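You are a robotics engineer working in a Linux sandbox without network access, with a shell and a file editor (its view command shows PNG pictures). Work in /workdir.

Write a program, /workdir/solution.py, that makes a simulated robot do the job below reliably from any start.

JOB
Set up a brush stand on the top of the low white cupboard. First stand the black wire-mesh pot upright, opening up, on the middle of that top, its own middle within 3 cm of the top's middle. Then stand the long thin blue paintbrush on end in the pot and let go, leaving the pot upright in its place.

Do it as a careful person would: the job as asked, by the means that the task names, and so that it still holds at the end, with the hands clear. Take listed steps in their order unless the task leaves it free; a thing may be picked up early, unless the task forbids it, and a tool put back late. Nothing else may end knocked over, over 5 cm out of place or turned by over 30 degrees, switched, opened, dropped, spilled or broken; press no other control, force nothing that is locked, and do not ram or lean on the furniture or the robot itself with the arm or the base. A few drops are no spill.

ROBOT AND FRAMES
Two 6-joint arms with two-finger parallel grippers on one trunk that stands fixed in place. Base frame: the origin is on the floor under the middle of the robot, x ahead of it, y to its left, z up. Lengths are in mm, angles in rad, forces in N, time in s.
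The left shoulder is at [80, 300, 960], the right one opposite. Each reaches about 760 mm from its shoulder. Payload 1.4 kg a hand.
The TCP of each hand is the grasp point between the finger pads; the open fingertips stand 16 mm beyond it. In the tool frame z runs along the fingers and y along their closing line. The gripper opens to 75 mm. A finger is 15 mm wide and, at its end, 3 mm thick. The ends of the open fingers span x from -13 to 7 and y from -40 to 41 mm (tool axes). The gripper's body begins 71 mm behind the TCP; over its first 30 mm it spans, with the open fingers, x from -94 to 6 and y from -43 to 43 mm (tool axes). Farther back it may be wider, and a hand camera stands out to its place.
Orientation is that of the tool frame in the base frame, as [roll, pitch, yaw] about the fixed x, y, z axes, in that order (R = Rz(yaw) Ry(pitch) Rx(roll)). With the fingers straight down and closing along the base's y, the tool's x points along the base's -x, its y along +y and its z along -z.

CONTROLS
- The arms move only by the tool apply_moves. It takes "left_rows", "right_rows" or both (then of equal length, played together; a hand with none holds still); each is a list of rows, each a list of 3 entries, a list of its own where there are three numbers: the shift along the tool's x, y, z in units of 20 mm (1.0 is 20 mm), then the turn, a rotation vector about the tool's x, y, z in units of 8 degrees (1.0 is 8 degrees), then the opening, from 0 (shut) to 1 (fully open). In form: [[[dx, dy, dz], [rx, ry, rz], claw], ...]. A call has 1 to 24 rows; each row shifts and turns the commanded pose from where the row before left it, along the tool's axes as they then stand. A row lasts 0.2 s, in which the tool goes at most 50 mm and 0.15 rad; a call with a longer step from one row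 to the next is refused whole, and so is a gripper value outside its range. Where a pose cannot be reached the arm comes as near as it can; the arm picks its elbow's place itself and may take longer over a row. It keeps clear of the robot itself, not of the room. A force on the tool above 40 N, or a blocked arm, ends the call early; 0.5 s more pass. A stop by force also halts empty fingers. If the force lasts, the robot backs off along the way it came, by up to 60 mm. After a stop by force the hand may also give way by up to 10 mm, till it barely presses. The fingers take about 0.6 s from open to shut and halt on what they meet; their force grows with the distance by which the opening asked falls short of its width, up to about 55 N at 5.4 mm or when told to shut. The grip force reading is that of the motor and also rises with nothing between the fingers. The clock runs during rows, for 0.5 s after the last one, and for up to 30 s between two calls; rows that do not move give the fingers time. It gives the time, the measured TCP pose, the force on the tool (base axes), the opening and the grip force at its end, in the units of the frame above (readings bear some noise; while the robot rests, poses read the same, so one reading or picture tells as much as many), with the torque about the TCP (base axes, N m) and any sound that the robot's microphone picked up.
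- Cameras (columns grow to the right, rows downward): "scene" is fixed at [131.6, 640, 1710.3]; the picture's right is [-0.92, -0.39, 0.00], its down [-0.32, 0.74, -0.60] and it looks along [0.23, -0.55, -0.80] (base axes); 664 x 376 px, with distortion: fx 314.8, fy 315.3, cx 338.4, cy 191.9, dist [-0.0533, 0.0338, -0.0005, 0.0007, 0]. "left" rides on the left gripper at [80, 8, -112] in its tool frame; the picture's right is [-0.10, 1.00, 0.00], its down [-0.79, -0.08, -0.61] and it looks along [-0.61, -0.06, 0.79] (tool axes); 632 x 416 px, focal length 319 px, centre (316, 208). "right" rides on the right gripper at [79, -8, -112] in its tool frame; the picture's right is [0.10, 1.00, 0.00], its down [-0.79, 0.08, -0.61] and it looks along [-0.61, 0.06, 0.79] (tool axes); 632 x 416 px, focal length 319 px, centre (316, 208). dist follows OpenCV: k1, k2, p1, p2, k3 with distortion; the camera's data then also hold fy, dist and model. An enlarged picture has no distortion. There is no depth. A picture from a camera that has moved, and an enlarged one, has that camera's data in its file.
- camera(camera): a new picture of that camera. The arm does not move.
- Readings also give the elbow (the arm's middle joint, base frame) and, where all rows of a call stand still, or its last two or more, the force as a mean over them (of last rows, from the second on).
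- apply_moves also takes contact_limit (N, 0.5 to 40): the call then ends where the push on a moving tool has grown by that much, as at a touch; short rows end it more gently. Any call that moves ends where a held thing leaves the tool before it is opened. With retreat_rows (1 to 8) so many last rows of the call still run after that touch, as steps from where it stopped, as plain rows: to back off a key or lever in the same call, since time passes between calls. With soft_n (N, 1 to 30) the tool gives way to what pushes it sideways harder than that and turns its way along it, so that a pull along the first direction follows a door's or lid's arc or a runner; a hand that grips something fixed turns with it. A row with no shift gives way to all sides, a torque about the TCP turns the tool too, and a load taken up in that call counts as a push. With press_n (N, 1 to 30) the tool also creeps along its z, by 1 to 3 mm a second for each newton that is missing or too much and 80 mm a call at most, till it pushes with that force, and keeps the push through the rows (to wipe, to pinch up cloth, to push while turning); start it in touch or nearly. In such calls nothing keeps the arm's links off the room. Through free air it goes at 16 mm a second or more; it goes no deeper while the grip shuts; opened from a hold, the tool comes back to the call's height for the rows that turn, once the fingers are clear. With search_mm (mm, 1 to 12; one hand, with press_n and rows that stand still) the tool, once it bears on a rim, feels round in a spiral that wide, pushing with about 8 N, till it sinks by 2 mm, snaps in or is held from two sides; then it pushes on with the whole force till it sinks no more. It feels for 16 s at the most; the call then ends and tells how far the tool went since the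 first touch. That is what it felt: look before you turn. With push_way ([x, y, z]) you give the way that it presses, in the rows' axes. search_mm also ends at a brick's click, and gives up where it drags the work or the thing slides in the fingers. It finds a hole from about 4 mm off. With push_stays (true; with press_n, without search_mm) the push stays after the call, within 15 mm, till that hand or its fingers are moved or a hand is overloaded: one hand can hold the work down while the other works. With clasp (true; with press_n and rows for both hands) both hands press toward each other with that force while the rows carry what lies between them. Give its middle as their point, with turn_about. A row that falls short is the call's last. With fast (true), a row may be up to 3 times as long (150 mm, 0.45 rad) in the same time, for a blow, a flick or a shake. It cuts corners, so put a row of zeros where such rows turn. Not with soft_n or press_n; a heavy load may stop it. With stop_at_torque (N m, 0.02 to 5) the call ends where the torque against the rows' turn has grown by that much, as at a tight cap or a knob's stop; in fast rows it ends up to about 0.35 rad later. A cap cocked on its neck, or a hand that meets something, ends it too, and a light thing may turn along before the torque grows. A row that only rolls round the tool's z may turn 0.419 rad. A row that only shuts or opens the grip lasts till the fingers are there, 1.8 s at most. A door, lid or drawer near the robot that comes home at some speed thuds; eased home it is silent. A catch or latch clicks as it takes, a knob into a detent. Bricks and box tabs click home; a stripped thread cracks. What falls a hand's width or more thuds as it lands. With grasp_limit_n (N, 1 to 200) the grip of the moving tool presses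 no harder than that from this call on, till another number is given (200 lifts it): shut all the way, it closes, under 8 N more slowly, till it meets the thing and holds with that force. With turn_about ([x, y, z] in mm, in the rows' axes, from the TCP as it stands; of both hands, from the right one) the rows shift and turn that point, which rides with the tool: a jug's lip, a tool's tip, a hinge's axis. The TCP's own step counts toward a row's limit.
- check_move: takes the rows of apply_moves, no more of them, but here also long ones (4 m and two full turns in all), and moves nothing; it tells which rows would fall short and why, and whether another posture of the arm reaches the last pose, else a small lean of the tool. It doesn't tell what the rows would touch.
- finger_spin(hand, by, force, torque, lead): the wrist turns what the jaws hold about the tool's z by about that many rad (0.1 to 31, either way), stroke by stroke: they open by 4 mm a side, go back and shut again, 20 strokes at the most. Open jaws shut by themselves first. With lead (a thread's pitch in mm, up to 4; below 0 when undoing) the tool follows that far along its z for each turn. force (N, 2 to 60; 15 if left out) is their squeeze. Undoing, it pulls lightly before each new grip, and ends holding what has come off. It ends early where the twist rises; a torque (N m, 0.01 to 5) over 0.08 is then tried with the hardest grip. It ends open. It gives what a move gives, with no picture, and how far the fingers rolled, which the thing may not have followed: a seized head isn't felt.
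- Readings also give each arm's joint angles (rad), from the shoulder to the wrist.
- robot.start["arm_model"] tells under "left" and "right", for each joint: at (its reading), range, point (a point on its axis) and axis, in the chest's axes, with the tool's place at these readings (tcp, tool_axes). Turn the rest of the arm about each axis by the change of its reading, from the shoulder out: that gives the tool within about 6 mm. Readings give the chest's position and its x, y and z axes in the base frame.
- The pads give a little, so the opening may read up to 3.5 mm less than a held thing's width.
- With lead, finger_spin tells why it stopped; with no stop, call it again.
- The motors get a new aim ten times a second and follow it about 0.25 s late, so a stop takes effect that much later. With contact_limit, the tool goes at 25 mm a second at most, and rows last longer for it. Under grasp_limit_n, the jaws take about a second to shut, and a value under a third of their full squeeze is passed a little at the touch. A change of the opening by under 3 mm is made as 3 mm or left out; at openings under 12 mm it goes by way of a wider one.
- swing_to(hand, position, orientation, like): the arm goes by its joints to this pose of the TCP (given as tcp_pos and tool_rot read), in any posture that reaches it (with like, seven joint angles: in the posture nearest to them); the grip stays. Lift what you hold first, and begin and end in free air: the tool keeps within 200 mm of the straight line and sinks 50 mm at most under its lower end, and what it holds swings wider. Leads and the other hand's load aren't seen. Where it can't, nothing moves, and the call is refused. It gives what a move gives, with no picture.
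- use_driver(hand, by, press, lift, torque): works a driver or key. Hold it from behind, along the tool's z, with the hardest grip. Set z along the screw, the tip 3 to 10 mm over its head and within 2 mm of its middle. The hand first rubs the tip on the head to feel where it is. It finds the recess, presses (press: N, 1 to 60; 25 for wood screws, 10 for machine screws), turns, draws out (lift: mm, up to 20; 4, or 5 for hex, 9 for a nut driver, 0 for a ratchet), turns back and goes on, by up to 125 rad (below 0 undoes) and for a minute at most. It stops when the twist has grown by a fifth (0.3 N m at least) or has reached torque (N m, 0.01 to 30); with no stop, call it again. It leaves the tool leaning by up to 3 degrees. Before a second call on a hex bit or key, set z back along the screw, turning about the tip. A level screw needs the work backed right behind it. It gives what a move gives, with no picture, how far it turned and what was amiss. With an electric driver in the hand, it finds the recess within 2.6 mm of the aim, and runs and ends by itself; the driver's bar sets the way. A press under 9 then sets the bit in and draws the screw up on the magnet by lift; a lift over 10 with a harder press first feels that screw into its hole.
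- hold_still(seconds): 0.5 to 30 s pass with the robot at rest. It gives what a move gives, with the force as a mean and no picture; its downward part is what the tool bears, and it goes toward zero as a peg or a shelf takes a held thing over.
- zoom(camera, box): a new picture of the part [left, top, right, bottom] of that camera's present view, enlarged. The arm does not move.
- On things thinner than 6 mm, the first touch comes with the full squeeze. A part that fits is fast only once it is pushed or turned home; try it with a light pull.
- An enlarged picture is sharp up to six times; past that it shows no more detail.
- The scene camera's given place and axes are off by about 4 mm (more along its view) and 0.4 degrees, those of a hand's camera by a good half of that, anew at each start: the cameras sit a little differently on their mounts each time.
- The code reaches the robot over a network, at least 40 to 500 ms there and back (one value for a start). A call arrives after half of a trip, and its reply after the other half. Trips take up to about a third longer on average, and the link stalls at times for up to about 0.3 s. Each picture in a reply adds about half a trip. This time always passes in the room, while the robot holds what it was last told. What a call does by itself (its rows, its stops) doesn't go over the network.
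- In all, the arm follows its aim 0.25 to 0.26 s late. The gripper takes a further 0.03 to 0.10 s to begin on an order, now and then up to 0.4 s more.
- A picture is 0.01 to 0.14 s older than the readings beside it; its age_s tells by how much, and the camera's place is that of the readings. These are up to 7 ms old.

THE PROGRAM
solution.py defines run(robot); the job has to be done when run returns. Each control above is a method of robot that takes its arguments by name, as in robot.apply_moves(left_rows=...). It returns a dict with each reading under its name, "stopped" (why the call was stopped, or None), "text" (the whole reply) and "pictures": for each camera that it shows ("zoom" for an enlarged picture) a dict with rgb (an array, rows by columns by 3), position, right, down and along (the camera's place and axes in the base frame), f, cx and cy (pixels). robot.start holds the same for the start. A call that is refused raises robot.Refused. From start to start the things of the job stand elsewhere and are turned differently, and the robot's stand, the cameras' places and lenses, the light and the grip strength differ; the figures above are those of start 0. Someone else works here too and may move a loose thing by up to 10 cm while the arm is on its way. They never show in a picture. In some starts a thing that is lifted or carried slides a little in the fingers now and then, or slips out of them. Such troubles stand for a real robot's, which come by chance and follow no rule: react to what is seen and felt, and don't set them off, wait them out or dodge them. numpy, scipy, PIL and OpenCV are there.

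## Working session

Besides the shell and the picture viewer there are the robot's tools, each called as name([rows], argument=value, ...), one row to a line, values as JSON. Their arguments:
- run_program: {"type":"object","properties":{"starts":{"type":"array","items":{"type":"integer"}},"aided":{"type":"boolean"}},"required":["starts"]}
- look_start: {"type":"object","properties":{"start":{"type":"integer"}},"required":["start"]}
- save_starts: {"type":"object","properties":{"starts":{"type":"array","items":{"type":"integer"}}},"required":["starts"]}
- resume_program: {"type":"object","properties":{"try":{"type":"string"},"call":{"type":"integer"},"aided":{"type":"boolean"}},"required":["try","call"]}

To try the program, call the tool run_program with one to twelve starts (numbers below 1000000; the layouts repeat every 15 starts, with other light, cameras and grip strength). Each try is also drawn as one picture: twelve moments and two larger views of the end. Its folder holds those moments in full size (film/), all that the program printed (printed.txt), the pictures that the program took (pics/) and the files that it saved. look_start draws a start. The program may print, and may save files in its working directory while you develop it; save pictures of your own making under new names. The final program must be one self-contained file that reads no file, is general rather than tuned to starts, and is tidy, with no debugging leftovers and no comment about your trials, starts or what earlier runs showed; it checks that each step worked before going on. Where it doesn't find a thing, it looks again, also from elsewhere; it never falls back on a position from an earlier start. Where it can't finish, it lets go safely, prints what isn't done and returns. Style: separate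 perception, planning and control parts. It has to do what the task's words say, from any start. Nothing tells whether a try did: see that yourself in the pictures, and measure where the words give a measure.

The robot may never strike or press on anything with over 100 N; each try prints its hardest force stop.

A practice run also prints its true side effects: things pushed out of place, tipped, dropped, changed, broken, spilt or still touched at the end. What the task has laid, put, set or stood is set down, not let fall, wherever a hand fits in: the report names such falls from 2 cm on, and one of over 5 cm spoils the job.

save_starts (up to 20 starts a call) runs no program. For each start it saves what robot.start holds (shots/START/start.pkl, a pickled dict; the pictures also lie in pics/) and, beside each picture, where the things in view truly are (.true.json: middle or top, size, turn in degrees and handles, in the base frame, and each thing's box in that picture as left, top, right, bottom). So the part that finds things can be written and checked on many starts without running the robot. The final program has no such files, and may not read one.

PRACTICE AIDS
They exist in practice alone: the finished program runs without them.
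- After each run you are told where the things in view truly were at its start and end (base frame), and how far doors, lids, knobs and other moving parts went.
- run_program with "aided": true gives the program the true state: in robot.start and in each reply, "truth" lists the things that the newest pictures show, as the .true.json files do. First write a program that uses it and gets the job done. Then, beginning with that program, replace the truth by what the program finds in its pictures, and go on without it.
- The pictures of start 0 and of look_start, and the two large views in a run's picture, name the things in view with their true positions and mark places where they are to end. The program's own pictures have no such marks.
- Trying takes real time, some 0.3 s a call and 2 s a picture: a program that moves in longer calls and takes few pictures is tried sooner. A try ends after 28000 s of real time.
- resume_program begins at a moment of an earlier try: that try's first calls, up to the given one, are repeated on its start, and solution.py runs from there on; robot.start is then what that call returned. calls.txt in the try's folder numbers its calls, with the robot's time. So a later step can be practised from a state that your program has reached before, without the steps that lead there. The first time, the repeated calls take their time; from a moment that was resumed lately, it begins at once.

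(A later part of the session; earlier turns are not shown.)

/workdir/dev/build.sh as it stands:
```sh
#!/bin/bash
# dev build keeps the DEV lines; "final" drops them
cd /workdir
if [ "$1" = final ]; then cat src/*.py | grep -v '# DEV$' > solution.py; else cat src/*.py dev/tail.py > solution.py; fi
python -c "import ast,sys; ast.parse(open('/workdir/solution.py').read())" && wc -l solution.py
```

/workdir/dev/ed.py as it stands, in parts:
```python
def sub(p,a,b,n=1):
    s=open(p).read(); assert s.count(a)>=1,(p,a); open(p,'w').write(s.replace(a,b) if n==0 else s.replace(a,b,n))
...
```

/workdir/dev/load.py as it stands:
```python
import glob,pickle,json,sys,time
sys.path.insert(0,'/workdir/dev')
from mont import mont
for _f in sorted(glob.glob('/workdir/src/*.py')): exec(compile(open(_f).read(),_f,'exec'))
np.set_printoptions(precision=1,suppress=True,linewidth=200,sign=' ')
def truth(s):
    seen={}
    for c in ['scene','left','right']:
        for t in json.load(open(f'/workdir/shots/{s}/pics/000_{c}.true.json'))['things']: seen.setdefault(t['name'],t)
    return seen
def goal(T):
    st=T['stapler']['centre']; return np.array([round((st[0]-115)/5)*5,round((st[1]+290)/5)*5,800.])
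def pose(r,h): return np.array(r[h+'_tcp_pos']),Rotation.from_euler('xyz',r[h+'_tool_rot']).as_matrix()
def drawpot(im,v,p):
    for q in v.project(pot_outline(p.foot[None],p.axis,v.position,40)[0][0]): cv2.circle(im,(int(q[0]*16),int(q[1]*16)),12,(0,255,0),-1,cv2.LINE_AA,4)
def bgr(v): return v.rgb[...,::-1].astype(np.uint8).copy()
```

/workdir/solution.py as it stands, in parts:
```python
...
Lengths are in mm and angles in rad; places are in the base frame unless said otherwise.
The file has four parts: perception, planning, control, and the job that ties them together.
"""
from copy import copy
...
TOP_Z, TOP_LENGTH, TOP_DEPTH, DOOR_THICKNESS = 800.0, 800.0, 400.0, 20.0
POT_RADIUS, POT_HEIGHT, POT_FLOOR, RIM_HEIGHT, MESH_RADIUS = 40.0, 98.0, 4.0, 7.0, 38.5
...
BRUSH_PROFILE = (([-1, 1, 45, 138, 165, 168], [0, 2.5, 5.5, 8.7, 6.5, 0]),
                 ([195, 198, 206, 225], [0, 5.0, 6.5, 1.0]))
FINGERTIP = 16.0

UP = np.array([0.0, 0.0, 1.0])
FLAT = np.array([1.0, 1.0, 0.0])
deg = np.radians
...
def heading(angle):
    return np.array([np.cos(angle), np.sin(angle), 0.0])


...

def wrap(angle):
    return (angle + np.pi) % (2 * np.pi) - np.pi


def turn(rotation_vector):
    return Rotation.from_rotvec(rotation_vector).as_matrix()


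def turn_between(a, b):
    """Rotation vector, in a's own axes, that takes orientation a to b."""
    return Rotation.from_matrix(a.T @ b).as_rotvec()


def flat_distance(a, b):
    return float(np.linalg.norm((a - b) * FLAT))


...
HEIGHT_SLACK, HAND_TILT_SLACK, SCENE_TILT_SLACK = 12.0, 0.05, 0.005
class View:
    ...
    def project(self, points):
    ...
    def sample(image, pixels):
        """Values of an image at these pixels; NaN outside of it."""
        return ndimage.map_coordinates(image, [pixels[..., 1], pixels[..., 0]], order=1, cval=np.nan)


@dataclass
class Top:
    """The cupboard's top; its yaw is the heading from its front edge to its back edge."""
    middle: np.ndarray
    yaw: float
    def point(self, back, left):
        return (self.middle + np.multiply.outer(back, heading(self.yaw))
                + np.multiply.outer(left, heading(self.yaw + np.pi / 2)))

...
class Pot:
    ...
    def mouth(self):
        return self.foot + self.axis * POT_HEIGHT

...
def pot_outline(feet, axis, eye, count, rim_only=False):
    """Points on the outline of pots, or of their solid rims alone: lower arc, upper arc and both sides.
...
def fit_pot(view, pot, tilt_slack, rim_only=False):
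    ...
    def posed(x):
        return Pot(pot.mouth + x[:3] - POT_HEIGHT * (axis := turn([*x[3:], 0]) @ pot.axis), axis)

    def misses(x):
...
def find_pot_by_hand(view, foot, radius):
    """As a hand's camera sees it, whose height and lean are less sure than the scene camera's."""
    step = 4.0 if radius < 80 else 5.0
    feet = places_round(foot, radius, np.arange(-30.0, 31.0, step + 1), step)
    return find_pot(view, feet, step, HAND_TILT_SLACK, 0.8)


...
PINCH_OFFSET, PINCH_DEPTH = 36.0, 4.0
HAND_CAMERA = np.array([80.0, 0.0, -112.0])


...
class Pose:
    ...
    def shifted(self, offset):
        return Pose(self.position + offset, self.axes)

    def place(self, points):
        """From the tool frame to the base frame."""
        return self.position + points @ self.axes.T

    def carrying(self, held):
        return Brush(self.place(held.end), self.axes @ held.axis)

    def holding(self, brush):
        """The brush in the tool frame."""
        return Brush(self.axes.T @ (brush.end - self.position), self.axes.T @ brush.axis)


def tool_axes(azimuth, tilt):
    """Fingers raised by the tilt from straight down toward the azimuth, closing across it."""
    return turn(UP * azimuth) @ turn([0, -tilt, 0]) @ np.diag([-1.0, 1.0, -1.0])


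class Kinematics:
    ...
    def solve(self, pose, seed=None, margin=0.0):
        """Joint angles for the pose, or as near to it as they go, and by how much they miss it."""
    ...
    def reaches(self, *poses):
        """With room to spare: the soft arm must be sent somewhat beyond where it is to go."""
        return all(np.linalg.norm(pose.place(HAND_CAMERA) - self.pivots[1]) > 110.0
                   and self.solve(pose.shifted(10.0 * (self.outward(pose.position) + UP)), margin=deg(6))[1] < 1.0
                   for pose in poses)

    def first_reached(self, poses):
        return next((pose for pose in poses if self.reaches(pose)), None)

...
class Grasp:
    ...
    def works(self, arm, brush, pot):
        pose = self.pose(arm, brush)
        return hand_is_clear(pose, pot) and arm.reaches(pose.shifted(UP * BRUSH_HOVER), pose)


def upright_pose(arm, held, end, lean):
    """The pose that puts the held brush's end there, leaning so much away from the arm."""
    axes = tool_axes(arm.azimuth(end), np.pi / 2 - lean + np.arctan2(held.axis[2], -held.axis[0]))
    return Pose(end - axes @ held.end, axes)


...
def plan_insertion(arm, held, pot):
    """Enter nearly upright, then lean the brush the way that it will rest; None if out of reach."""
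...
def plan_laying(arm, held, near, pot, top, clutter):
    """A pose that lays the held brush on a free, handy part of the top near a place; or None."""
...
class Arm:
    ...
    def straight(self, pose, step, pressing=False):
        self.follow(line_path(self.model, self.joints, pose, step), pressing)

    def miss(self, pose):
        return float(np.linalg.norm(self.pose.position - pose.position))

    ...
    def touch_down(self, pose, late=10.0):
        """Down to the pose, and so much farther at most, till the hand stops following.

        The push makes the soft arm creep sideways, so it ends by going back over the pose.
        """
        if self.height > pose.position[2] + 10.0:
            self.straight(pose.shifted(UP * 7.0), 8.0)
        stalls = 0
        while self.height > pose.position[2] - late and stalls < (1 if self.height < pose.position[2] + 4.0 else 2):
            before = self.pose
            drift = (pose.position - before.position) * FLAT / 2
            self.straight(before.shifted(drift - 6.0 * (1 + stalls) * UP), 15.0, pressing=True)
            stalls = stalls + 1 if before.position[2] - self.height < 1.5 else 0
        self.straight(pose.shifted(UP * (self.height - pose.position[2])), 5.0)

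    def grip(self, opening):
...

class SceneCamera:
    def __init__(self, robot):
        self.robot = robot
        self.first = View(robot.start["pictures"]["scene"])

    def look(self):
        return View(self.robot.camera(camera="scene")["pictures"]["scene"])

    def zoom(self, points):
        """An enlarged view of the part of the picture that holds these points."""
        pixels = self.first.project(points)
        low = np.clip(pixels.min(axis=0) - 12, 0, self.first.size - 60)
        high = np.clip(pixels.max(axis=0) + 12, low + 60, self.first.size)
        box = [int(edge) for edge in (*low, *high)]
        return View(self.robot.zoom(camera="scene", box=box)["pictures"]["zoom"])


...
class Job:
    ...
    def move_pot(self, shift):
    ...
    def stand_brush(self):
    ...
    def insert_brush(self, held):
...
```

```bash
cd /workdir; cat src/60_job.py
```

```text
# ---------------------------------------------------------------------------------------------
# The job
# ---------------------------------------------------------------------------------------------

ROUNDS = 12
AIM_TOLERANCE, END_TOLERANCE = 15.0, 22.0
ASIDE = deg(70)


class Job:
    """The right arm does the work; the left one lends its camera and otherwise keeps aside."""

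    def __init__(self, robot):
        self.right, self.left = Arm(robot, "right"), Arm(robot, "left")
        self.scene = SceneCamera(robot)
        self.top = self.clutter = None
        self.pot = None                      # as the right hand's camera last saw it
        self.camera_offset = np.zeros(3)     # from where the scene camera puts the pot to there
        self.pot_placed = self.brush_stands = False
        self.placings = 0

    def advance(self):
        """Take stock, and do the next thing that is not done. True when all is done."""
        view = self.locate_pot()
        self.brush_stands = self.check_brush(view)
        shift = self.measure_pot_shift()
        lenient = self.pot_placed or self.brush_stands or self.placings >= 3
        self.pot_placed = np.linalg.norm(shift) < (END_TOLERANCE if lenient else AIM_TOLERANCE)
        print(f"The pot is {np.linalg.norm(shift):.0f} mm from the middle of the top.")
        if not self.pot_placed:
            if self.brush_stands or not self.clear_middle():
                self.move_pot(shift)
        elif not self.brush_stands:
            self.stand_brush()
        return self.pot_placed and self.brush_stands

    # The left arm.

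    def fold_left(self, azimuth):
        arm, model = self.left, self.left.model
        if arm.is_at(folded_pose(model, azimuth)):
            return
        present = model.azimuth(arm.pose.position)
        if arm.height < TRAVEL_Z:
            arm.go(model.polar(present, 180.0, TRAVEL_Z, deg(10)))
        arm.swing(folded_pose(model, present))
        arm.swing(folded_pose(model, azimuth))

    def ready_left(self):
        self.fold_left(self.left.model.azimuth(watch_pose(self.left.model, self.pot.foot).position))

    def watch_pot(self):
        """The left hand's view of the pot and what is over it, and the pot as it sees it."""
        pose = watch_pose(self.left.model, self.pot.foot)
        if not self.left.is_at(pose):
            self.ready_left()
            self.left.swing(pose)
        view = self.left.look()
        return view, find_pot_by_hand(view, self.pot.foot * FLAT + UP * TOP_Z, 50.0)

    # Finding things.

    def clear_view(self):
        self.right.travel(rest_pose(self.right.model))
        self.fold_left(ASIDE)

    def survey(self):
        """The scene camera's view with the arms out of the way; the first one gives the top."""
        self.clear_view()
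        view = self.scene.look()
        if self.top is None:
            self.top = find_top(view) or find_top(self.scene.first)
            if self.top is None:
                raise Setback("the cupboard's top is not to be seen")
            self.clutter = find_clutter(view, self.top)
            print("   top", self.top.middle.round(1), np.degrees(self.top.yaw).round(1), len(self.clutter))  # DEV
        return view

    def search_places(self):
        """Places from which the right hand's camera covers its side of the top."""
        side = np.sign((self.right.model.base - self.top.middle) @ heading(self.top.yaw + np.pi / 2))
        return [self.top.point(back, side * along) for along in (0.0, 160.0, 310.0) for back in (40.0, -100.0)]

    def likely_pot_places(self):
        if self.pot is not None:
            yield self.pot.foot
        hint = find_pot_in_scene(self.survey(), self.top.grid(4.0), 0.6)
        if hint is not None:
            yield hint
        yield from self.search_places()

    def look_at(self, place):
        pose = look_pose(self.right.model, place)
        if pose is None:
            return None
        self.right.opening = FULL_OPENING
        self.right.travel(pose)
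        return self.right.look()

    def locate_pot(self):
        """Find the pot with the right hand's camera; gives the view in which it was found."""
        for place in self.likely_pot_places():
            for _ in range(3):
                view = self.look_at(place)
                pot = view and find_pot_by_hand(view, place * FLAT + UP * TOP_Z, 130.0)
                if pot is None:
                    break
                if flat_distance(pot.foot, place) < 45.0:
                    self.pot = pot
                    return view
                place = pot.foot
        self.pot_placed = self.brush_stands = False
        raise Setback("no upright pot is to be seen")

    def measure_pot_shift(self):
        """From the pot to the top's middle, both seen by the scene camera wherever it can."""
        self.fold_left(ASIDE)
        expected = (self.pot.foot - self.camera_offset) * FLAT + UP * TOP_Z
        view = self.scene.zoom(places_round(expected, 80.0, [0.0, POT_HEIGHT], 40.0))
        for radius, least_score in ((70.0, 0.6), (16.0, 0.35)):
            seen = find_pot_in_scene(view, places_round(expected, radius, [0.0], 4.0), least_score)
            if seen is not None:
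                print("   scene", (seen - self.top.middle).round(1), "offset", ((self.pot.foot - seen) * FLAT).round(1))  # DEV
                self.camera_offset = (self.pot.foot - seen) * FLAT
                break
        return (self.top.middle + self.camera_offset - self.pot.foot) * FLAT

    def brush_in_scene(self):
        view = self.scene.zoom(self.top.grid(40.0))
        return self.on_top(find_brush(view, self.top.middle + UP * BRUSH_RADIUS, UP, TOP_LENGTH * 0.6))

    def brush_by_hand(self, view, place):
        return self.on_top(find_brush(view, place * FLAT + UP * (TOP_Z + BRUSH_RADIUS), UP, 260.0))

    def on_top(self, brush):
        """The brush if it can be lying there: not off the top, and not through the pot."""
        if brush is None or self.top.margin(brush.middle) < -2 * DOOR_THICKNESS:
            return None
        return brush if brush.distance(self.pot.foot * FLAT + UP * TOP_Z) > POT_RADIUS / 2 else None

    def locate_brush(self):
        self.clear_view()
        brush = self.brush_in_scene()
        for place in self.search_places():
            if brush is None and (view := self.look_at(place)) is not None:
                brush = self.brush_by_hand(view, place)
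        if brush is None:
            raise Setback("the brush is not to be seen on the top")
        return brush

    def check_brush(self, view):
        """Whether the brush stands in the pot, judged by both hands' cameras."""
        sighting = brush_sighting(view, self.pot)
        if sighting is None or flat_distance(self.pot.foot, self.top.middle) > 130.0:
            return False
        side_view, pot = self.watch_pot()
        return brush_is_inside(sighting, brush_sighting(side_view, pot or self.pot))

    # The pot.

    def clear_middle(self):
        """Lay the brush elsewhere if it lies where the pot is to stand; tells whether it did."""
        brush = self.brush_in_scene()
        if brush is None or brush.distance(self.top.middle) > POT_RADIUS + 18.0:
            return False
        held, _ = self.pick_brush(brush, for_pot=False)
        self.lay_brush(held)
        return True

    def move_pot(self, shift):
        arm, model = self.right, self.right.model
        tilt = plan_pinch_tilt(model, self.pot, shift)
        if tilt is None:
            raise Setback("the pot or the top's middle is out of reach")
        pot = self.line_up_on_pot(tilt)
        arm.go(pinch_pose(model, pot, tilt), 10.0, 2.5)
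        setting = pinch_pose(model, Pot(pot.foot + shift, pot.axis), tilt)
        try:
            arm.grip(0.0)
            if not arm.holds:
                raise Setback("the fingers missed the pot's rim")
            setting.position[2] = arm.height
            arm.lift(POT_LIFT)
            arm.go(setting.shifted(UP * POT_LIFT), 20.0, 4.0)
            if not arm.holds:
                raise Setback("the pot slipped out of the fingers")
            self.pot = Pot(pot.foot + shift, UP)
            self.placings += 1
        finally:
            self.set_pot_down(setting)

    def line_up_on_pot(self, tilt):
        """Bring the open fingers over the rim; gives the pot as it is seen from there."""
        arm, pot = self.right, self.pot
        arm.opening = 44.0
        for _ in range(4):
            arm.go(pinch_pose(arm.model, pot, tilt).shifted(POT_HOVER * pot.axis), 20.0, 4.0)
            pot = find_pot_by_rim(arm.look(), pot)
            if pot is None:
                raise Setback("the pot is no longer where it was")
            if arm.miss(pinch_pose(arm.model, pot, tilt).shifted(POT_HOVER * pot.axis)) < 10.0:
                return pot
        raise Setback("the hand does not line up with the pot")

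    def set_pot_down(self, pose):
        """Stand the pot down, where the hand is if it did not get to the pose; let go and rise."""
        arm = self.right
        if flat_distance(arm.pose.position, pose.position) > 15.0:
            pose = arm.pose.shifted(UP * (pose.position[2] - arm.height))
        try:
            if arm.holds:
                arm.touch_down(pose)
        finally:
            arm.grip(36.0)
            arm.lift(POT_HOVER)

    # The brush.

    def stand_brush(self):
        for _ in range(3):
            held, direct = self.pick_brush(self.locate_brush(), for_pot=True)
            try:
                if direct:
                    self.insert_brush(held)
                    return
            finally:
                self.lay_brush(held)
        raise Setback("the brush does not come to lie so that it can be stood in the pot")

    def plan_grasp(self, brush, for_pot):
        direct = plan_direct_grasp(self.right.model, brush, self.pot) if for_pot else None
        grasp = direct or plan_any_grasp(self.right.model, brush, self.pot, self.top)
        if grasp is None:
            raise Setback("the brush lies out of the hand's reach")
        print("   grasp", grasp, direct is not None)  # DEV
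        return grasp, direct is not None

    def pick_brush(self, brush, for_pot):
        """Gives the brush in the tool frame, and whether it can go into the pot from this grasp."""
        arm = self.right
        arm.opening, grasp = 32.0, None
        for _ in range(6):
            if grasp is None:
                grasp, direct = self.plan_grasp(brush, for_pot)
                arm.travel(grasp.pose(arm.model, brush).shifted(UP * BRUSH_HOVER), 4.0)
            else:
                arm.go(grasp.pose(arm.model, brush).shifted(UP * BRUSH_HOVER), 15.0, 3.0)
            expected, brush = brush, self.brush_by_hand(arm.look(), brush.middle)
            if brush is None:
                raise Setback("the brush is no longer where it was")
            if flat_distance(brush.middle, expected.middle) > 35.0 or brush.axis @ expected.axis < np.cos(deg(12)):
                grasp = None
            elif flat_distance(grasp.pose(arm.model, brush).position, arm.pose.position) < 8.0:
                return self.close_on_brush(brush, grasp.pose(arm.model, brush)), direct
        raise Setback("the hand does not line up with the brush")

    def close_on_brush(self, brush, pose):
        arm = self.right
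        arm.touch_down(pose)
        if abs(pose.axes[2, 1]) > np.sin(deg(7)):
            arm.grip(16.0)
            arm.touch_down(pose)
        arm.grip(0.0)
        if not arm.holds:
            arm.grip(32.0)
            raise Setback("the fingers missed the brush")
        return pose.holding(brush)

    def lay_brush(self, held):
        """Lay the brush on the top, if the hand still has it."""
        arm = self.right
        try:
            if arm.holds:
                pose = plan_laying(arm.model, held, arm.pose.carrying(held).middle, self.pot, self.top, self.clutter)
                if pose is None:
                    raise Setback("there is no free place for the brush")
                self.fold_left(ASIDE)
                self.carry_brush(pose.shifted(UP * BRUSH_HOVER))
                arm.touch_down(pose)
                arm.grip(28.0)
                arm.lift(BRUSH_HOVER)
        finally:
            if not arm.holds:
                arm.opening = max(arm.opening, 28.0)

    def carry_brush(self, pose):
        if self.right.height < TOP_Z + BRUSH_HOVER:
            self.right.lift(BRUSH_HOVER)
        self.right.travel(pose, 5.0)

    def insertion(self, held):
        plan = plan_insertion(self.right.model, held, self.pot)
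        if plan is None:
            raise Setback("the brush cannot go into the pot as it is held")
        return plan

    def measure_held(self, held):
        """The brush in the tool frame, from where the left hand's camera sees it against the pot.

        Also gives the pot as that camera sees it.
        """
        view, pot = self.watch_pot()
        if pot is None or flat_distance(pot.mouth, self.pot.mouth) > 55.0:
            raise Setback("the pot is no longer where it was")
        pose = self.right.pose
        between_fingers = pose.place(held.middle * [1, 0, 1])
        brush = find_brush(view.aligned(pot, self.pot), between_fingers, pose.axes[:, 1], 160.0, 6.0)
        if brush is None or brush.axis[2] < 0 or not self.right.holds:
            raise Setback("the brush is not to be seen in the hand")
        held = pose.holding(brush)
        print("   held", held.end.round(1), held.axis.round(2))  # DEV
        return held, pot

    def insert_brush(self, held):
        arm, plan = self.right, self.insertion(held)
        self.ready_left()
        self.carry_brush(plan.before)
        try:
            for _ in range(3):
                arm.go(plan.over, 20.0, 4.0)
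                held, watched_pot = self.measure_held(held)
                plan = self.insertion(held)
                if flat_distance(arm.pose.carrying(held).end, self.pot.mouth) < 12.0:
                    break
            else:
                raise Setback("the brush does not line up with the pot")
            arm.go(plan.inside, 10.0, 6.0)
            arm.touch_down(plan.standing, 3.0)
            if brush_sighting(self.left.look(), watched_pot) is None:
                raise Setback("the brush did not go into the pot")
        except Setback:
            if arm.holds:
                arm.go(plan.over, 10.0)
            arm.go(plan.before)
            raise
        arm.grip(40.0)
        arm.go(arm.pose.shifted(45.0 * UP - 70.0 * arm.model.outward(self.pot.foot)), 15.0)

    def finish(self):
        """Let go of anything still held, as low as the hand gets, and take both hands away."""
        arm = self.right
        if arm.holds:
            arm.touch_down(arm.pose.shifted(UP * (TOP_Z + FINGERTIP - arm.height)))
            arm.grip(36.0)
        self.clear_view()


def run(robot):
    job = Job(robot)
    for _ in range(ROUNDS):
        try:
            if job.advance():
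                break
        except Setback as setback:
            print(f"Setback: {setback}.")
    try:
        job.finish()
    except Setback as setback:
        print(f"The hands are not clear: {setback}.")
    if not job.pot_placed:
        print("Not done: the pot does not stand on the middle of the top.")
    if not job.brush_stands:
        print("Not done: the brush does not stand in the pot.")
    if job.pot_placed and job.brush_stands:
        print("Done: the pot stands on the middle of the top with the brush in it.")
```

```bash
cd /workdir; cat dev/brief.sh; ls runs | tail -14; dev/brief.sh 012_start43 012_start49 | cut -c1-170 | head -120
```

```text
#!/bin/bash
# non-move lines of the given runs
for r in "$@"; do echo "== $r $(tail -1 /workdir/runs/$r/calls.txt)"; grep -v "^ *[0-9.]* [lr] .* lag \(\[[^]]*\]\)\? *$" /workdir/runs/$r/detail.txt | cut -c1-${W:-170}; done
011_start28
011_start8
012_start30
012_start32
012_start34
012_start36
012_start37
012_start38
012_start41
012_start42
012_start43
012_start44
012_start47
012_start49
== 012_start43 71 142.0 s apply_moves
   top [509.6  44.4 800. ] 0.5 158
   pot [585.6 -84.8 808.2] [0. 0.] [0.97, 0.94, 0.95]
   pot [594.  -78.5 814. ] [-0.1 -2.3] [0.99, 1.0, 0.63]
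   pot [584.5 -82.4 809.7] [0.  0.5] [0.99, 0.99, 0.99]
   scene [  76.5 -134.2    0. ] offset [ 7.8 11.3  0. ]
The pot is 155 mm from the middle of the top.
   brush [ 365.3 -176.2  804.5] [ 0.05 -1.   -0.  ] 0.966 [150   8] depth 0.0
   rim [591.5 -77.4 813.6] [-0.7 -2.5] [0.38, 0.98, 0.98, 0.62, 0.93, 0.98, 0.98, 0.71, 0.68, 0.97, 0.97, 0.7, 0.62]
   pot [522.2  61.1 816.4] [ 0.6 -2.8] [1.0, 1.0, 0.67]
   pot [516.3  57.1 814.6] [-0.2  0.2] [0.74, 0.74, 0.42]
   scene [8.1 3.6 0. ] offset [ 4.4 13.1  0. ]
The pot is 9 mm from the middle of the top.
   brush [ 365.3 -176.2  804.5] [ 0.05 -1.   -0.  ] 0.967 [149   9] depth 0.0
   grasp Grasp(distance=np.float64(140.0), tilt=np.float64(0.0), sense=1) True
Setback: the brush is no longer where it was.
   pot [522.7  62.1 815.5] [ 0.4 -3.2] [0.97, 0.97, 0.48]
   pot [516.3  57.4 814.9] [-0.2  0.2] [0.74, 0.38, 0.74]
   scene [8.1 3.6 0. ] offset [ 4.9 14.1  0. ]
The pot is 9 mm from the middle of the top.
   brush [ 415.2 -110.4  804.5] [ 0.12 -0.99  0.  ] 0.967 [146   9] depth 0.0
   grasp Grasp(distance=np.float64(140.0), tilt=np.float64(0.0), sense=1) True
   brush [ 423.4 -106.7  804.5] [ 0.07 -1.   -0.  ] 0.994 [92 27] depth 0.0
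   pot [528.3  49.2 806.6] [-3.7  1. ] [1.0, 1.0, 1.0]
   brush [ 546.4   65.5 1054.6] [0.17 0.13 0.98] 0.974 [141  21] depth -6.1
   held [145.8  -6.1  11. ] [-1.   -0.    0.05]
   pot [523.4  60.3 814.9] [ 0.7 -2.5] [0.97, 0.97, 0.86]
   pot [528.   49.3 807.3] [-4.1  1.3] [0.98, 0.98, 0.98]
   inside [[18.8, 20.8], [-25.9, -25.9]]
   pot [516.3  57.3 814.8] [-0.2  0.2] [0.73, 0.29, 0.73]
   scene [8.1 3.7 0. ] offset [ 5.7 12.2  0. ]
The pot is 9 mm from the middle of the top.
Done: the pot stands on the middle of the top with the brush in it.
== 012_start49 104 175.3 s apply_moves
   top [522.9  95.5 800. ] 0.0 195
   pot [ 555.3 -102.7  817.8] [-0.1 -0. ] [0.93, 0.36, 0.36]
   pot [ 553.9 -104.7  810.8] [-1.9  0.4] [0.99, 0.99, 0.99]
   pot [554.1 -99.7 818.1] [-0.3  0.4] [1.0, 0.23, 0.39]
   scene [  33.8 -209.2    0. ] offset [-2.8  9.   0. ]
The pot is 212 mm from the middle of the top.
   brush [ 425.8 -218.3  804.5] [-1.    0.03 -0.  ] 0.979 [150  25] depth 0.0
   rim [ 551.6 -107.7  807.6] [-2.1  0.4] [0.74, 0.98, 0.98, 0.72, 0.98, 0.98, 0.98, 0.63, 0.68, 0.76, 0.62, 0.64, 0.61]
  41.0 r go<move_pot to [538, 75, 925] err [9, -33, 14] Fz 0 w 0.0 lag [3.1, 6.6, -8.8, 5.0, -0.8, -0.3] ['stopped in row 10 (right hand): the held thing left the tool; t
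Setback: the right arm was stopped: stopped in row 10 (right hand): the held thing left the tool; the commanded pose is now the measured one.
   pot [552.5  -4.4 811.8] [-1.8  0.4] [1.0, 1.0, 0.99]
   pot [549.9   2.7 811.6] [-2.2 -0.7] [0.99, 0.99, 0.99]
   pot [551.5   3.1 819.3] [-0.3  0.5] [1.0, 1.0, 0.38]
   scene [  31.4 -105.3    0. ] offset [-4.3 12.5  0. ]
The pot is 110 mm from the middle of the top.
   brush [ 426.5 -218.1  804.5] [-1.    0.03 -0.  ] 0.951 [85 23] depth 0.0
   rim [549.8  -1.7 808.3] [-2.2 -0.1] [0.98, 0.98, 0.98, 0.68, 0.4, 0.98, 0.98, 0.76, 0.77, 0.62, 0.72, 0.73, 0.72]
   pot [522.5 107.9 813.5] [-1.7 -0.6] [0.98, 0.98, 0.98]
   pot [524.9 106.5 820.4] [-0.3  0.6] [1.0, 1.0, 1.0]
   scene [ 4.3 -0.5  0. ] offset [-4.7 12.9  0. ]
The pot is 4 mm from the middle of the top.
   brush [ 426.1 -218.3  804.5] [-1.    0.02 -0.  ] 0.984 [151  25] depth 0.0
   grasp Grasp(distance=120.0, tilt=np.float64(0.0), sense=-1) False
   brush [ 421.1 -208.1  804.5] [-1.    0.03 -0.  ] 0.996 [164   0] depth 0.0
   brush [ 421.3 -208.8  804.5] [-1.    0.04 -0.  ] 0.995 [165   0] depth 0.0
   brush [ 450.6 -163.   804.5] [ 0.36 -0.93  0.  ] 0.99 [157  21] depth 0.0
   grasp Grasp(distance=np.float64(140.0), tilt=np.float64(0.0), sense=1) True
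   brush [ 444.6 -152.6  804.5] [ 0.38 -0.92  0.  ] 0.994 [79 28] depth 0.0
   brush [ 444.9 -152.8  804.5] [ 0.38 -0.92  0.  ] 0.992 [93 27] depth 0.0
   pot [499.6 112.9 785.1] [-0.6 -0.7] [1.0, 1.0, 0.67]
   brush [ 540.4  122.6 1051.8] [0.13 0.12 0.99] 0.941 [145  25] depth -4.1
   held [144.4  -4.1  18.1] [-1. -0. -0.]
   pot [524.2 106.6 812.7] [-2.  -0.9] [0.98, 0.98, 0.98]
   pot [499.8 113.  784.9] [-0.6 -0.7] [0.98, 0.98, 0.98]
   inside [[21.3, 17.8], [-28.1, -24.4]]
   pot [525.  106.7 820.6] [-0.3  0.6] [1.0, 1.0, 0.33]
   scene [ 4.4 -0.4  0. ] offset [-3.1 11.5  0. ]
The pot is 4 mm from the middle of the top.
Done: the pot stands on the middle of the top with the brush in it.
```

View /workdir/runs/012_start49/film.png

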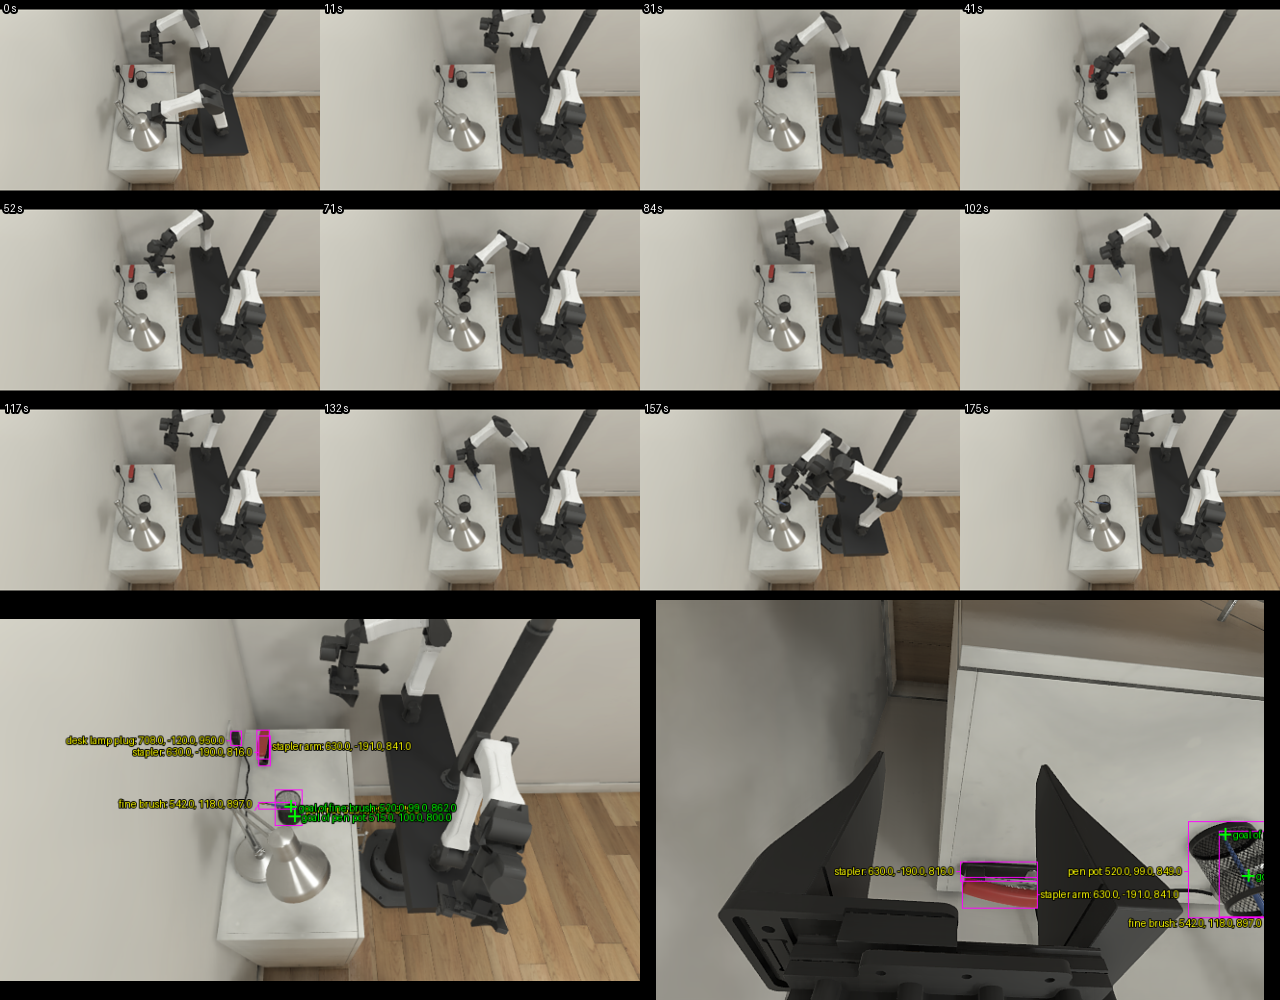

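```bash
cd /workdir; cp -r src dev/src_012; dev/build.sh final; awk 'length>105 {print FILENAME":"FNR": "length": "$0}' src/*.py | grep -v '# DEV$'; python -m pyflakes solution.py 2>&1 | head; python - <<'E'
import ast,re
s=open('/workdir/solution.py').read()
t=ast.parse(s)
names=set()
for n in ast.walk(t):
    if isinstance(n,(ast.FunctionDef,ast.ClassDef)): names.add(n.name)
    if isinstance(n,ast.Name) and isinstance(n.ctx,ast.Store): names.add(n.id)
    if isinstance(n,ast.Attribute) and isinstance(n.ctx,ast.Store): names.add(n.attr)
    if isinstance(n,ast.arg): names.add(n.arg)
    if isinstance(n,ast.alias): names.add((n.asname or n.name))
for n in sorted(names):
    c=len(re.findall(r'\b'+re.escape(n)+r'\b',s))
    if c<2: print('unused',n)
# unused locals
for f in ast.walk(t):
    if isinstance(f,ast.FunctionDef):
        st={n.id for n in ast.walk(f) if isinstance(n,ast.Name) and isinstance(n.ctx,ast.Store)}|{a.arg for a in f.args.args}
        ld={n.id for n in ast.walk(f) if isinstance(n,ast.Name) and isinstance(n.ctx,ast.Load)}
        u=st-ld-{'_','self'}
        if u: print(f.name,u)
E
cat dev/ed.py
```

```text
1242 solution.py
src/10_view.py:50: 115:         return self.position + (point - self.position) * (TOP_Z - self.position[2]) / (point[2] - self.position[2])
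src/10_view.py:53: 107:         """This view with its camera so placed that the pot it has seen stands upright on the known one."""
src/10_view.py:56: 106:         view.position, view.axes = known.mouth + level @ (self.position - seen.mouth), self.axes @ level.T
src/10_view.py:102: 106:         plan = view.sample(log_grey, view.project(frame.point(*np.meshgrid(backs, lefts, indexing="ij"))))
src/10_view.py:110: 110:         score = (across[:-depth] - across[depth:]) / length + (along[:, :-length] - along[:, length:]) / depth
src/20_pot.py:68: 114:     points, tangents, outward = (a[0] for a in pot_outline(pot.foot[None], pot.axis, view.position, 40, rim_only))
src/20_pot.py:83: 112:     pick = (np.maximum(rise, 0) * np.maximum(outer - inner, 0) * np.exp(-(offsets / reach) ** 2)).argmax(axis=1)
src/20_pot.py:105: 107:         return np.r_[np.sign(miss) * np.sqrt(np.log1p(miss ** 2)), x[2] / HEIGHT_SLACK, x[3:] / tilt_slack]
src/30_brush.py:67: 109:     cover = np.nan_to_num([np.clip((view.sample(tint, strip) - 0.05) / 0.2, 0, 1) for tint in (blue, brown)])
src/30_brush.py:81: 107:         model = np.sqrt([np.interp(places, *profile, left=0, right=0) for profile in BRUSH_PROFILE]) * seen
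src/40_plan.py:83: 114:                    and self.solve(pose.shifted(10.0 * (self.outward(pose.position) + UP)), margin=deg(6))[1] < 1.0
src/40_plan.py:118: 108:     return Pose(place * FLAT - 200.0 * heading(azimuth) + UP * (TOP_Z + 320.0), tool_axes(azimuth, deg(30)))
src/40_plan.py:125: 113:     return arm.first_reached(Pose(position - back * outward, turn(deg(tilt) * np.cross(outward, UP)) @ pose.axes)
src/40_plan.py:126: 115:                              for back in (0.0, 30.0, 60.0) for tilt in (0, 8, 16, 24)) or Pose(position, pose.axes)
src/40_plan.py:147: 109:     slices = [(-13, 7, 22, 16), (-40, 7, 32, -13), (-67, 7, 42, -42), (-94, 7, 55, -71), (-94, 95, 55, -100)]
src/40_plan.py:149: 108:                                   for x in np.linspace(low, high, 7) for y in np.linspace(-half, half, 5)]))
src/40_plan.py:197: 115:         before, over = (upright_pose(arm, held, pot.mouth + 35.0 * UP - back * outward, entry) for back in (90, 0))
src/40_plan.py:215: 112:             if grasp.works(arm, brush, pot) and plan_insertion(arm, grasp.pose(arm, brush).holding(brush), pot):
src/50_control.py:33: 117:         return self.model.solve(self.pose, np.array(self.reading[f"{self.side}_joint angles"])[self.model.moving])[0]
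src/50_control.py:82: 106:         return self.miss(pose) < 15.0 and np.linalg.norm(turn_between(self.pose.axes, pose.axes)) < deg(6)
src/50_control.py:127: 116:         while self.height > pose.position[2] - late and stalls < (1 if self.height < pose.position[2] + 4.0 else 2):
src/60_job.py:84: 111:         return [self.top.point(back, side * along) for along in (0.0, 160.0, 310.0) for back in (40.0, -100.0)]
src/60_job.py:253: 115:             if flat_distance(brush.middle, expected.middle) > 35.0 or brush.axis @ expected.axis < np.cos(deg(12)):
src/60_job.py:276: 117:                 pose = plan_laying(arm.model, held, arm.pose.carrying(held).middle, self.pot, self.top, self.clutter)
python3.13: No module named pyflakes
unused run
unused wrap
find_top {'span'}
match {'span'}
def sub(p,a,b,n=1):
    s=open(p).read(); assert s.count(a)>=1,(p,a); open(p,'w').write(s.replace(a,b) if n==0 else s.replace(a,b,n))
def between(p,a,b,new):
    s=open(p).read(); i=s.index(a); j=s.index(b,i) if b else len(s); open(p,'w').write(s[:i]+new+s[j:])
```

```bash
cd /workdir; python - <<'E'
exec(open('dev/ed.py').read())
H,V,P,B,L,C,J=['src/%s.py'%n for n in '00_head 10_view 20_pot 30_brush 40_plan 50_control 60_job'.split()]
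sub(H,'''def wrap(angle):
    return (angle + np.pi) % (2 * np.pi) - np.pi


''','')
sub(H,'''The file has four parts: perception, planning, control, and the job that ties them together.
''','''After some geometry come four parts: perception, planning, control, and the job that ties them.
''')
sub(H,'''FINGERTIP = 16.0
''','''# How far the fingertips stand beyond the TCP.
FINGERTIP = 16.0
''')
sub(V,'''        return self.position + (point - self.position) * (TOP_Z - self.position[2]) / (point[2] - self.position[2])
''','''        sight = point - self.position
        return self.position + sight * (TOP_Z - self.position[2]) / sight[2]
''')
sub(V,'''        """This view with its camera so placed that the pot it has seen stands upright on the known one."""
        level = turn(np.cross(seen.axis, UP))
        view = copy(self)
        view.position, view.axes = known.mouth + level @ (self.position - seen.mouth), self.axes @ level.T
''','''        """This view, its camera so placed that the pot it has seen stands upright on the known one."""
        level = turn(np.cross(seen.axis, UP))
        view = copy(self)
        view.position = known.mouth + level @ (self.position - seen.mouth)
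        view.axes = self.axes @ level.T
''')
sub(V,'''        plan = view.sample(log_grey, view.project(frame.point(*np.meshgrid(backs, lefts, indexing="ij"))))
        sums = []
        for axis, span in ((0, length), (1, depth)):
''','''        places = frame.point(*np.meshgrid(backs, lefts, indexing="ij"))
        plan = view.sample(log_grey, view.project(places))
        sums = []
        for axis in (0, 1):
''')
sub(V,'''        score = (across[:-depth] - across[depth:]) / length + (along[:, :-length] - along[:, length:]) / depth
        score = ndimage.gaussian_filter(score, 1.0)
''','''        score = ndimage.gaussian_filter((across[:-depth] - across[depth:]) / length
                                        + (along[:, :-length] - along[:, length:]) / depth, 1.0)
''')
sub(P,'''@dataclass
class Pot:
''','''@dataclass
class Pot:
    """A pot by the middle of its foot and the direction from there to its mouth."""
''')
sub(P,'''    points, tangents, outward = (a[0] for a in pot_outline(pot.foot[None], pot.axis, view.position, 40, rim_only))
''','''    outline = pot_outline(pot.foot[None], pot.axis, view.position, 40, rim_only)
    points, tangents, outward = (part[0] for part in outline)
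''')
sub(P,'''    pick = (np.maximum(rise, 0) * np.maximum(outer - inner, 0) * np.exp(-(offsets / reach) ** 2)).argmax(axis=1)
''','''    strength = np.maximum(rise, 0) * np.maximum(outer - inner, 0) * np.exp(-(offsets / reach) ** 2)
    pick = strength.argmax(axis=1)
''')
sub(P,'''        return Pot(pot.mouth + x[:3] - POT_HEIGHT * (axis := turn([*x[3:], 0]) @ pot.axis), axis)
''','''        axis = turn([*x[3:], 0]) @ pot.axis
        return Pot(pot.mouth + x[:3] - POT_HEIGHT * axis, axis)
''')
sub(P,'''        return np.r_[np.sign(miss) * np.sqrt(np.log1p(miss ** 2)), x[2] / HEIGHT_SLACK, x[3:] / tilt_slack]
''','''        robust = np.sign(miss) * np.sqrt(np.log1p(miss ** 2))
        return np.r_[robust, x[2] / HEIGHT_SLACK, x[3:] / tilt_slack]
''')
sub(P,'''    """As a hand's camera sees it, whose height and lean are less sure than the scene camera's."""
''','''    """The pot near this place in the view of a hand's camera, whose height and lean are unsure."""
''')
sub(B,'''    cover = np.nan_to_num([np.clip((view.sample(tint, strip) - 0.05) / 0.2, 0, 1) for tint in (blue, brown)])
''','''    cover = np.nan_to_num([np.clip((view.sample(tint, strip) - 0.05) / 0.2, 0, 1)
                           for tint in (blue, brown)])
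''')
sub(B,'''        model = np.sqrt([np.interp(places, *profile, left=0, right=0) for profile in BRUSH_PROFILE]) * seen
''','''        model = seen * np.sqrt([np.interp(places, *part, left=0, right=0) for part in BRUSH_PROFILE])
''')
sub(L,'''        return all(np.linalg.norm(pose.place(HAND_CAMERA) - self.pivots[1]) > 110.0
                   and self.solve(pose.shifted(10.0 * (self.outward(pose.position) + UP)), margin=deg(6))[1] < 1.0
                   for pose in poses)
''','''        for pose in poses:
            beyond = pose.shifted(10.0 * (self.outward(pose.position) + UP))
            cramped = np.linalg.norm(pose.place(HAND_CAMERA) - self.pivots[1]) <= 110.0
            if cramped or self.solve(beyond, margin=deg(6))[1] >= 1.0:
                return False
        return True
''')
sub(L,'''    return Pose(place * FLAT - 200.0 * heading(azimuth) + UP * (TOP_Z + 320.0), tool_axes(azimuth, deg(30)))
''','''    position = place * FLAT - 200.0 * heading(azimuth) + UP * (TOP_Z + 320.0)
    return Pose(position, tool_axes(azimuth, deg(30)))
''')
sub(L,'''    return arm.first_reached(Pose(position - back * outward, turn(deg(tilt) * np.cross(outward, UP)) @ pose.axes)
                             for back in (0.0, 30.0, 60.0) for tilt in (0, 8, 16, 24)) or Pose(position, pose.axes)
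''','''    options = (Pose(position - back * outward, turn(deg(tilt) * np.cross(outward, UP)) @ pose.axes)
               for back in (0.0, 30.0, 60.0) for tilt in (0, 8, 16, 24))
    return arm.first_reached(options) or Pose(position, pose.axes)
''')
sub(L,'''    slices = [(-13, 7, 22, 16), (-40, 7, 32, -13), (-67, 7, 42, -42), (-94, 7, 55, -71), (-94, 95, 55, -100)]
    points = pose.place(np.array([[x, y, z] for low, high, half, z in slices
                                  for x in np.linspace(low, high, 7) for y in np.linspace(-half, half, 5)]))
''','''    points = pose.place(np.array([[x, y, z] for low, high, half, z in HAND_SLICES
                                  for x in np.linspace(low, high, 7)
                                  for y in np.linspace(-half, half, 5)]))
''')
sub(L,'''HAND_CAMERA = np.array([80.0, 0.0, -112.0])
''','''# In the tool frame: the hand's camera, and slices through the hand as (least x, most x, half width, z).
HAND_CAMERA = np.array([80.0, 0.0, -112.0])
HAND_SLICES = ((-13, 7, 22, 16), (-40, 7, 32, -13), (-67, 7, 42, -42), (-94, 7, 55, -71),
               (-94, 95, 55, -100))
''')
sub(L,'''        before, over = (upright_pose(arm, held, pot.mouth + 35.0 * UP - back * outward, entry) for back in (90, 0))
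''','''        before, over = (upright_pose(arm, held, pot.mouth + 35.0 * UP - back * outward, entry)
                        for back in (90.0, 0.0))
''')
sub(L,'''            if grasp.works(arm, brush, pot) and plan_insertion(arm, grasp.pose(arm, brush).holding(brush), pot):
''','''            held = grasp.pose(arm, brush).holding(brush)
            if grasp.works(arm, brush, pot) and plan_insertion(arm, held, pot):
''')
sub(C,'''        return self.model.solve(self.pose, np.array(self.reading[f"{self.side}_joint angles"])[self.model.moving])[0]
''','''        read = np.array(self.reading[f"{self.side}_joint angles"])
        return self.model.solve(self.pose, read[self.model.moving])[0]
''')
sub(C,'''        return self.miss(pose) < 15.0 and np.linalg.norm(turn_between(self.pose.axes, pose.axes)) < deg(6)
''','''        turned = np.linalg.norm(turn_between(self.pose.axes, pose.axes))
        return self.miss(pose) < 15.0 and turned < deg(6)
''')
sub(C,'''        if self.height > pose.position[2] + 10.0:
            self.straight(pose.shifted(UP * 7.0), 8.0)
        stalls = 0
        while self.height > pose.position[2] - late and stalls < (1 if self.height < pose.position[2] + 4.0 else 2):
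''','''        level, stalls = pose.position[2], 0
        if self.height > level + 10.0:
            self.straight(pose.shifted(UP * 7.0), 8.0)
        while self.height > level - late and stalls < (1 if self.height < level + 4.0 else 2):
''')
sub(C,'''        self.straight(pose.shifted(UP * (self.height - pose.position[2])), 5.0)
''','''        self.straight(pose.shifted(UP * (self.height - level)), 5.0)
''')
sub(C,'''class SceneCamera:
''','''class SceneCamera:
    """The fixed camera over the room."""

''')
sub(J,'''        return [self.top.point(back, side * along) for along in (0.0, 160.0, 310.0) for back in (40.0, -100.0)]
''','''        return [self.top.point(back, side * along)
                for along in (0.0, 160.0, 310.0) for back in (40.0, -100.0)]
''')
sub(J,'''            if flat_distance(brush.middle, expected.middle) > 35.0 or brush.axis @ expected.axis < np.cos(deg(12)):
''','''            turned = brush.axis @ expected.axis < np.cos(deg(12))
            if turned or flat_distance(brush.middle, expected.middle) > 35.0:
''')
sub(J,'''                pose = plan_laying(arm.model, held, arm.pose.carrying(held).middle, self.pot, self.top, self.clutter)
''','''                here = arm.pose.carrying(held).middle
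                pose = plan_laying(arm.model, held, here, self.pot, self.top, self.clutter)
''')
sub(J,'''    def move_pot(self, shift):
''','''    def move_pot(self, shift):
        """Pinch the pot's rim, carry it low over the top by the shift and stand it down."""
''')
sub(J,'''    def stand_brush(self):
''','''    def stand_brush(self):
        """Put the brush in the pot; one that lies awkwardly is first laid down a handier way."""
''')
sub(J,'''    def insert_brush(self, held):
''','''    def insert_brush(self, held):
        """Line the handle's end up over the pot, lower it to the floor, let go and draw back."""
''')
sub(J,'''ROUNDS = 12
AIM_TOLERANCE, END_TOLERANCE = 15.0, 22.0
ASIDE = deg(70)
''','''ROUNDS = 12
# How far off the middle the pot may be measured: when it is first placed, and from then on.
AIM_TOLERANCE, END_TOLERANCE = 15.0, 22.0
# Where the left arm points while it keeps aside.
ASIDE = deg(70)
''')
E
dev/build.sh final; awk 'length>105 {print FILENAME":"FNR": "length": "$0}' solution.py; grep -n "print\|dev_\|DEV\|open(" solution.py; grep -c "" solution.py; python -c "
import importlib.util as u
s=u.spec_from_file_location('s','/workdir/solution.py'); m=u.module_from_spec(s); s.loader.exec_module(m); print('ok')"; grep -n -B2 -A2 "^$" solution.py | head -0; python - <<'E'
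s=open('/workdir/solution.py').read()
import re
print([m.start() for m in re.finditer(r'\n\n\n\n',s)], s[-80:])
E
head -30 dev/t_plan.py
```

```text
1270 solution.py
932:        print(f"The pot is {np.linalg.norm(shift):.0f} mm from the middle of the top.")
1260:            print(f"Setback: {setback}.")
1264:        print(f"The hands are not clear: {setback}.")
1266:        print("Not done: the pot does not stand on the middle of the top.")
1268:        print("Not done: the brush does not stand in the pot.")
1270:        print("Done: the pot stands on the middle of the top with the brush in it.")
1270
ok
[]    print("Done: the pot stands on the middle of the top with the brush in it.")

exec(open('/workdir/dev/load.py').read())
for s in range(15):
    st=pickle.load(open(f'shots/{s}/start.pkl','rb')); T=truth(s); g=goal(T); K=Kinematics(st,'right'); KL=Kinematics(st,'left'); top=Top(g,0.)
    t0=time.time()
    pot=Pot(np.array(T['pen pot']['centre'])-49*UP,UP); a=heading(np.radians(T['fine brush']['yaw'])); b=Brush(np.array(T['fine brush']['centre'])*FLAT+804.5*UP-112.5*a,a)
    tilt=plan_pinch_tilt(K,pot,(g-pot.foot)*FLAT); pg=Pot(g,UP)
    lt=[round(np.degrees(np.arccos(-look_pose(K,p).axes[2,2]))) for p in(pot.foot,g)]
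    gr=plan_direct_grasp(K,b,pg); out=''
    if gr is None:
        gr=plan_any_grasp(K,b,pg,top); held=gr.pose(K,b).holding(b); lay=plan_laying(K,held,b.middle,pg,top,np.zeros((0,3)))
        b2=lay.carrying(held); out=f'relay {gr} -> {(b2.middle-g).round()} {b2.axis.round(2)}'; b=b2; gr=plan_direct_grasp(K,b,pg)
    held=gr.pose(K,b).holding(b); ins=plan_insertion(K,held,pg)
    lean=[round(np.degrees(np.arccos(p.carrying(held).axis[2]))) for p in(ins.over,ins.standing)]
    print(s,g[:2],'look',lt,'pinch',round(np.degrees(tilt)),'grasp',gr.distance,round(np.degrees(gr.tilt)),'lean',lean,'watch',KL.reaches(watch_pose(KL,g),folded_pose(KL,0)),K.reaches(rest_pose(K)),out,f'{time.time()-t0:.1f}s')
```

```bash
cd /workdir; md5sum solution.py; cp solution.py dev/final_a.py; python dev/t_plan.py 2>&1 | grep -v "^   " | cut -c1-200
```

```text
e32cd4e5287087559e4559a977697754  solution.py
0 [ 515.  100.] look [35, 35] pinch 46 grasp 140.0 15 lean [10, 26] watch True True  0.2s
1 [ 565.  100.] look [35, 35] pinch 50 grasp 140.0 0 lean [10, 26] watch True True  0.1s
2 [ 565.  100.] look [35, 35] pinch 50 grasp 140.0 0 lean [10, 26] watch True True relay Grasp(distance=120.0, tilt=np.float64(0.17453292519943295), sense=-1) -> [-120. -240.    4.] [ 0.4 -0.9 -0. ] 0
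3 [ 515.  100.] look [35, 35] pinch 46 grasp 140.0 0 lean [10, 26] watch True True  0.0s
4 [ 515.  100.] look [35, 35] pinch 46 grasp 140.0 0 lean [10, 26] watch True True relay Grasp(distance=120.0, tilt=np.float64(0.0), sense=-1) -> [ -80. -240.    4.] [ 0.4 -0.9  0. ] 0.5s
5 [ 515.  100.] look [35, 35] pinch 46 grasp 140.0 0 lean [10, 26] watch True True  0.0s
6 [ 465.  100.] look [35, 35] pinch 46 grasp 140.0 0 lean [10, 26] watch True True  0.0s
7 [ 515.  100.] look [35, 35] pinch 46 grasp 140.0 0 lean [10, 26] watch True True relay Grasp(distance=120.0, tilt=np.float64(0.0), sense=-1) -> [ -80. -200.    4.] [ 0.5 -0.9  0. ] 0.5s
8 [ 565.  150.] look [35, 35] pinch 58 grasp 140.0 0 lean [10, 26] watch True True  0.1s
9 [ 565.  100.] look [35, 35] pinch 50 grasp 140.0 0 lean [10, 26] watch True True  0.0s
10 [ 515.   50.] look [35, 35] pinch 46 grasp 140.0 0 lean [10, 26] watch True True  0.1s
11 [ 465.  150.] look [35, 35] pinch 46 grasp 140.0 0 lean [10, 26] watch True True relay Grasp(distance=120.0, tilt=np.float64(0.0), sense=-1) -> [ -80. -200.    4.] [ 0.6 -0.8  0. ] 0.5s
12 [ 515.  150.] look [35, 35] pinch 50 grasp 140.0 0 lean [10, 26] watch True True  0.1s
13 [ 515.   50.] look [35, 35] pinch 46 grasp 140.0 0 lean [10, 26] watch True True  0.0s
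14 [ 465.  150.] look [35, 35] pinch 46 grasp 140.0 0 lean [10, 26] watch True True relay Grasp(distance=120.0, tilt=np.float64(0.0), sense=-1) -> [ -80. -200.    4.] [ 0.6 -0.8  0. ] 0.5s
```

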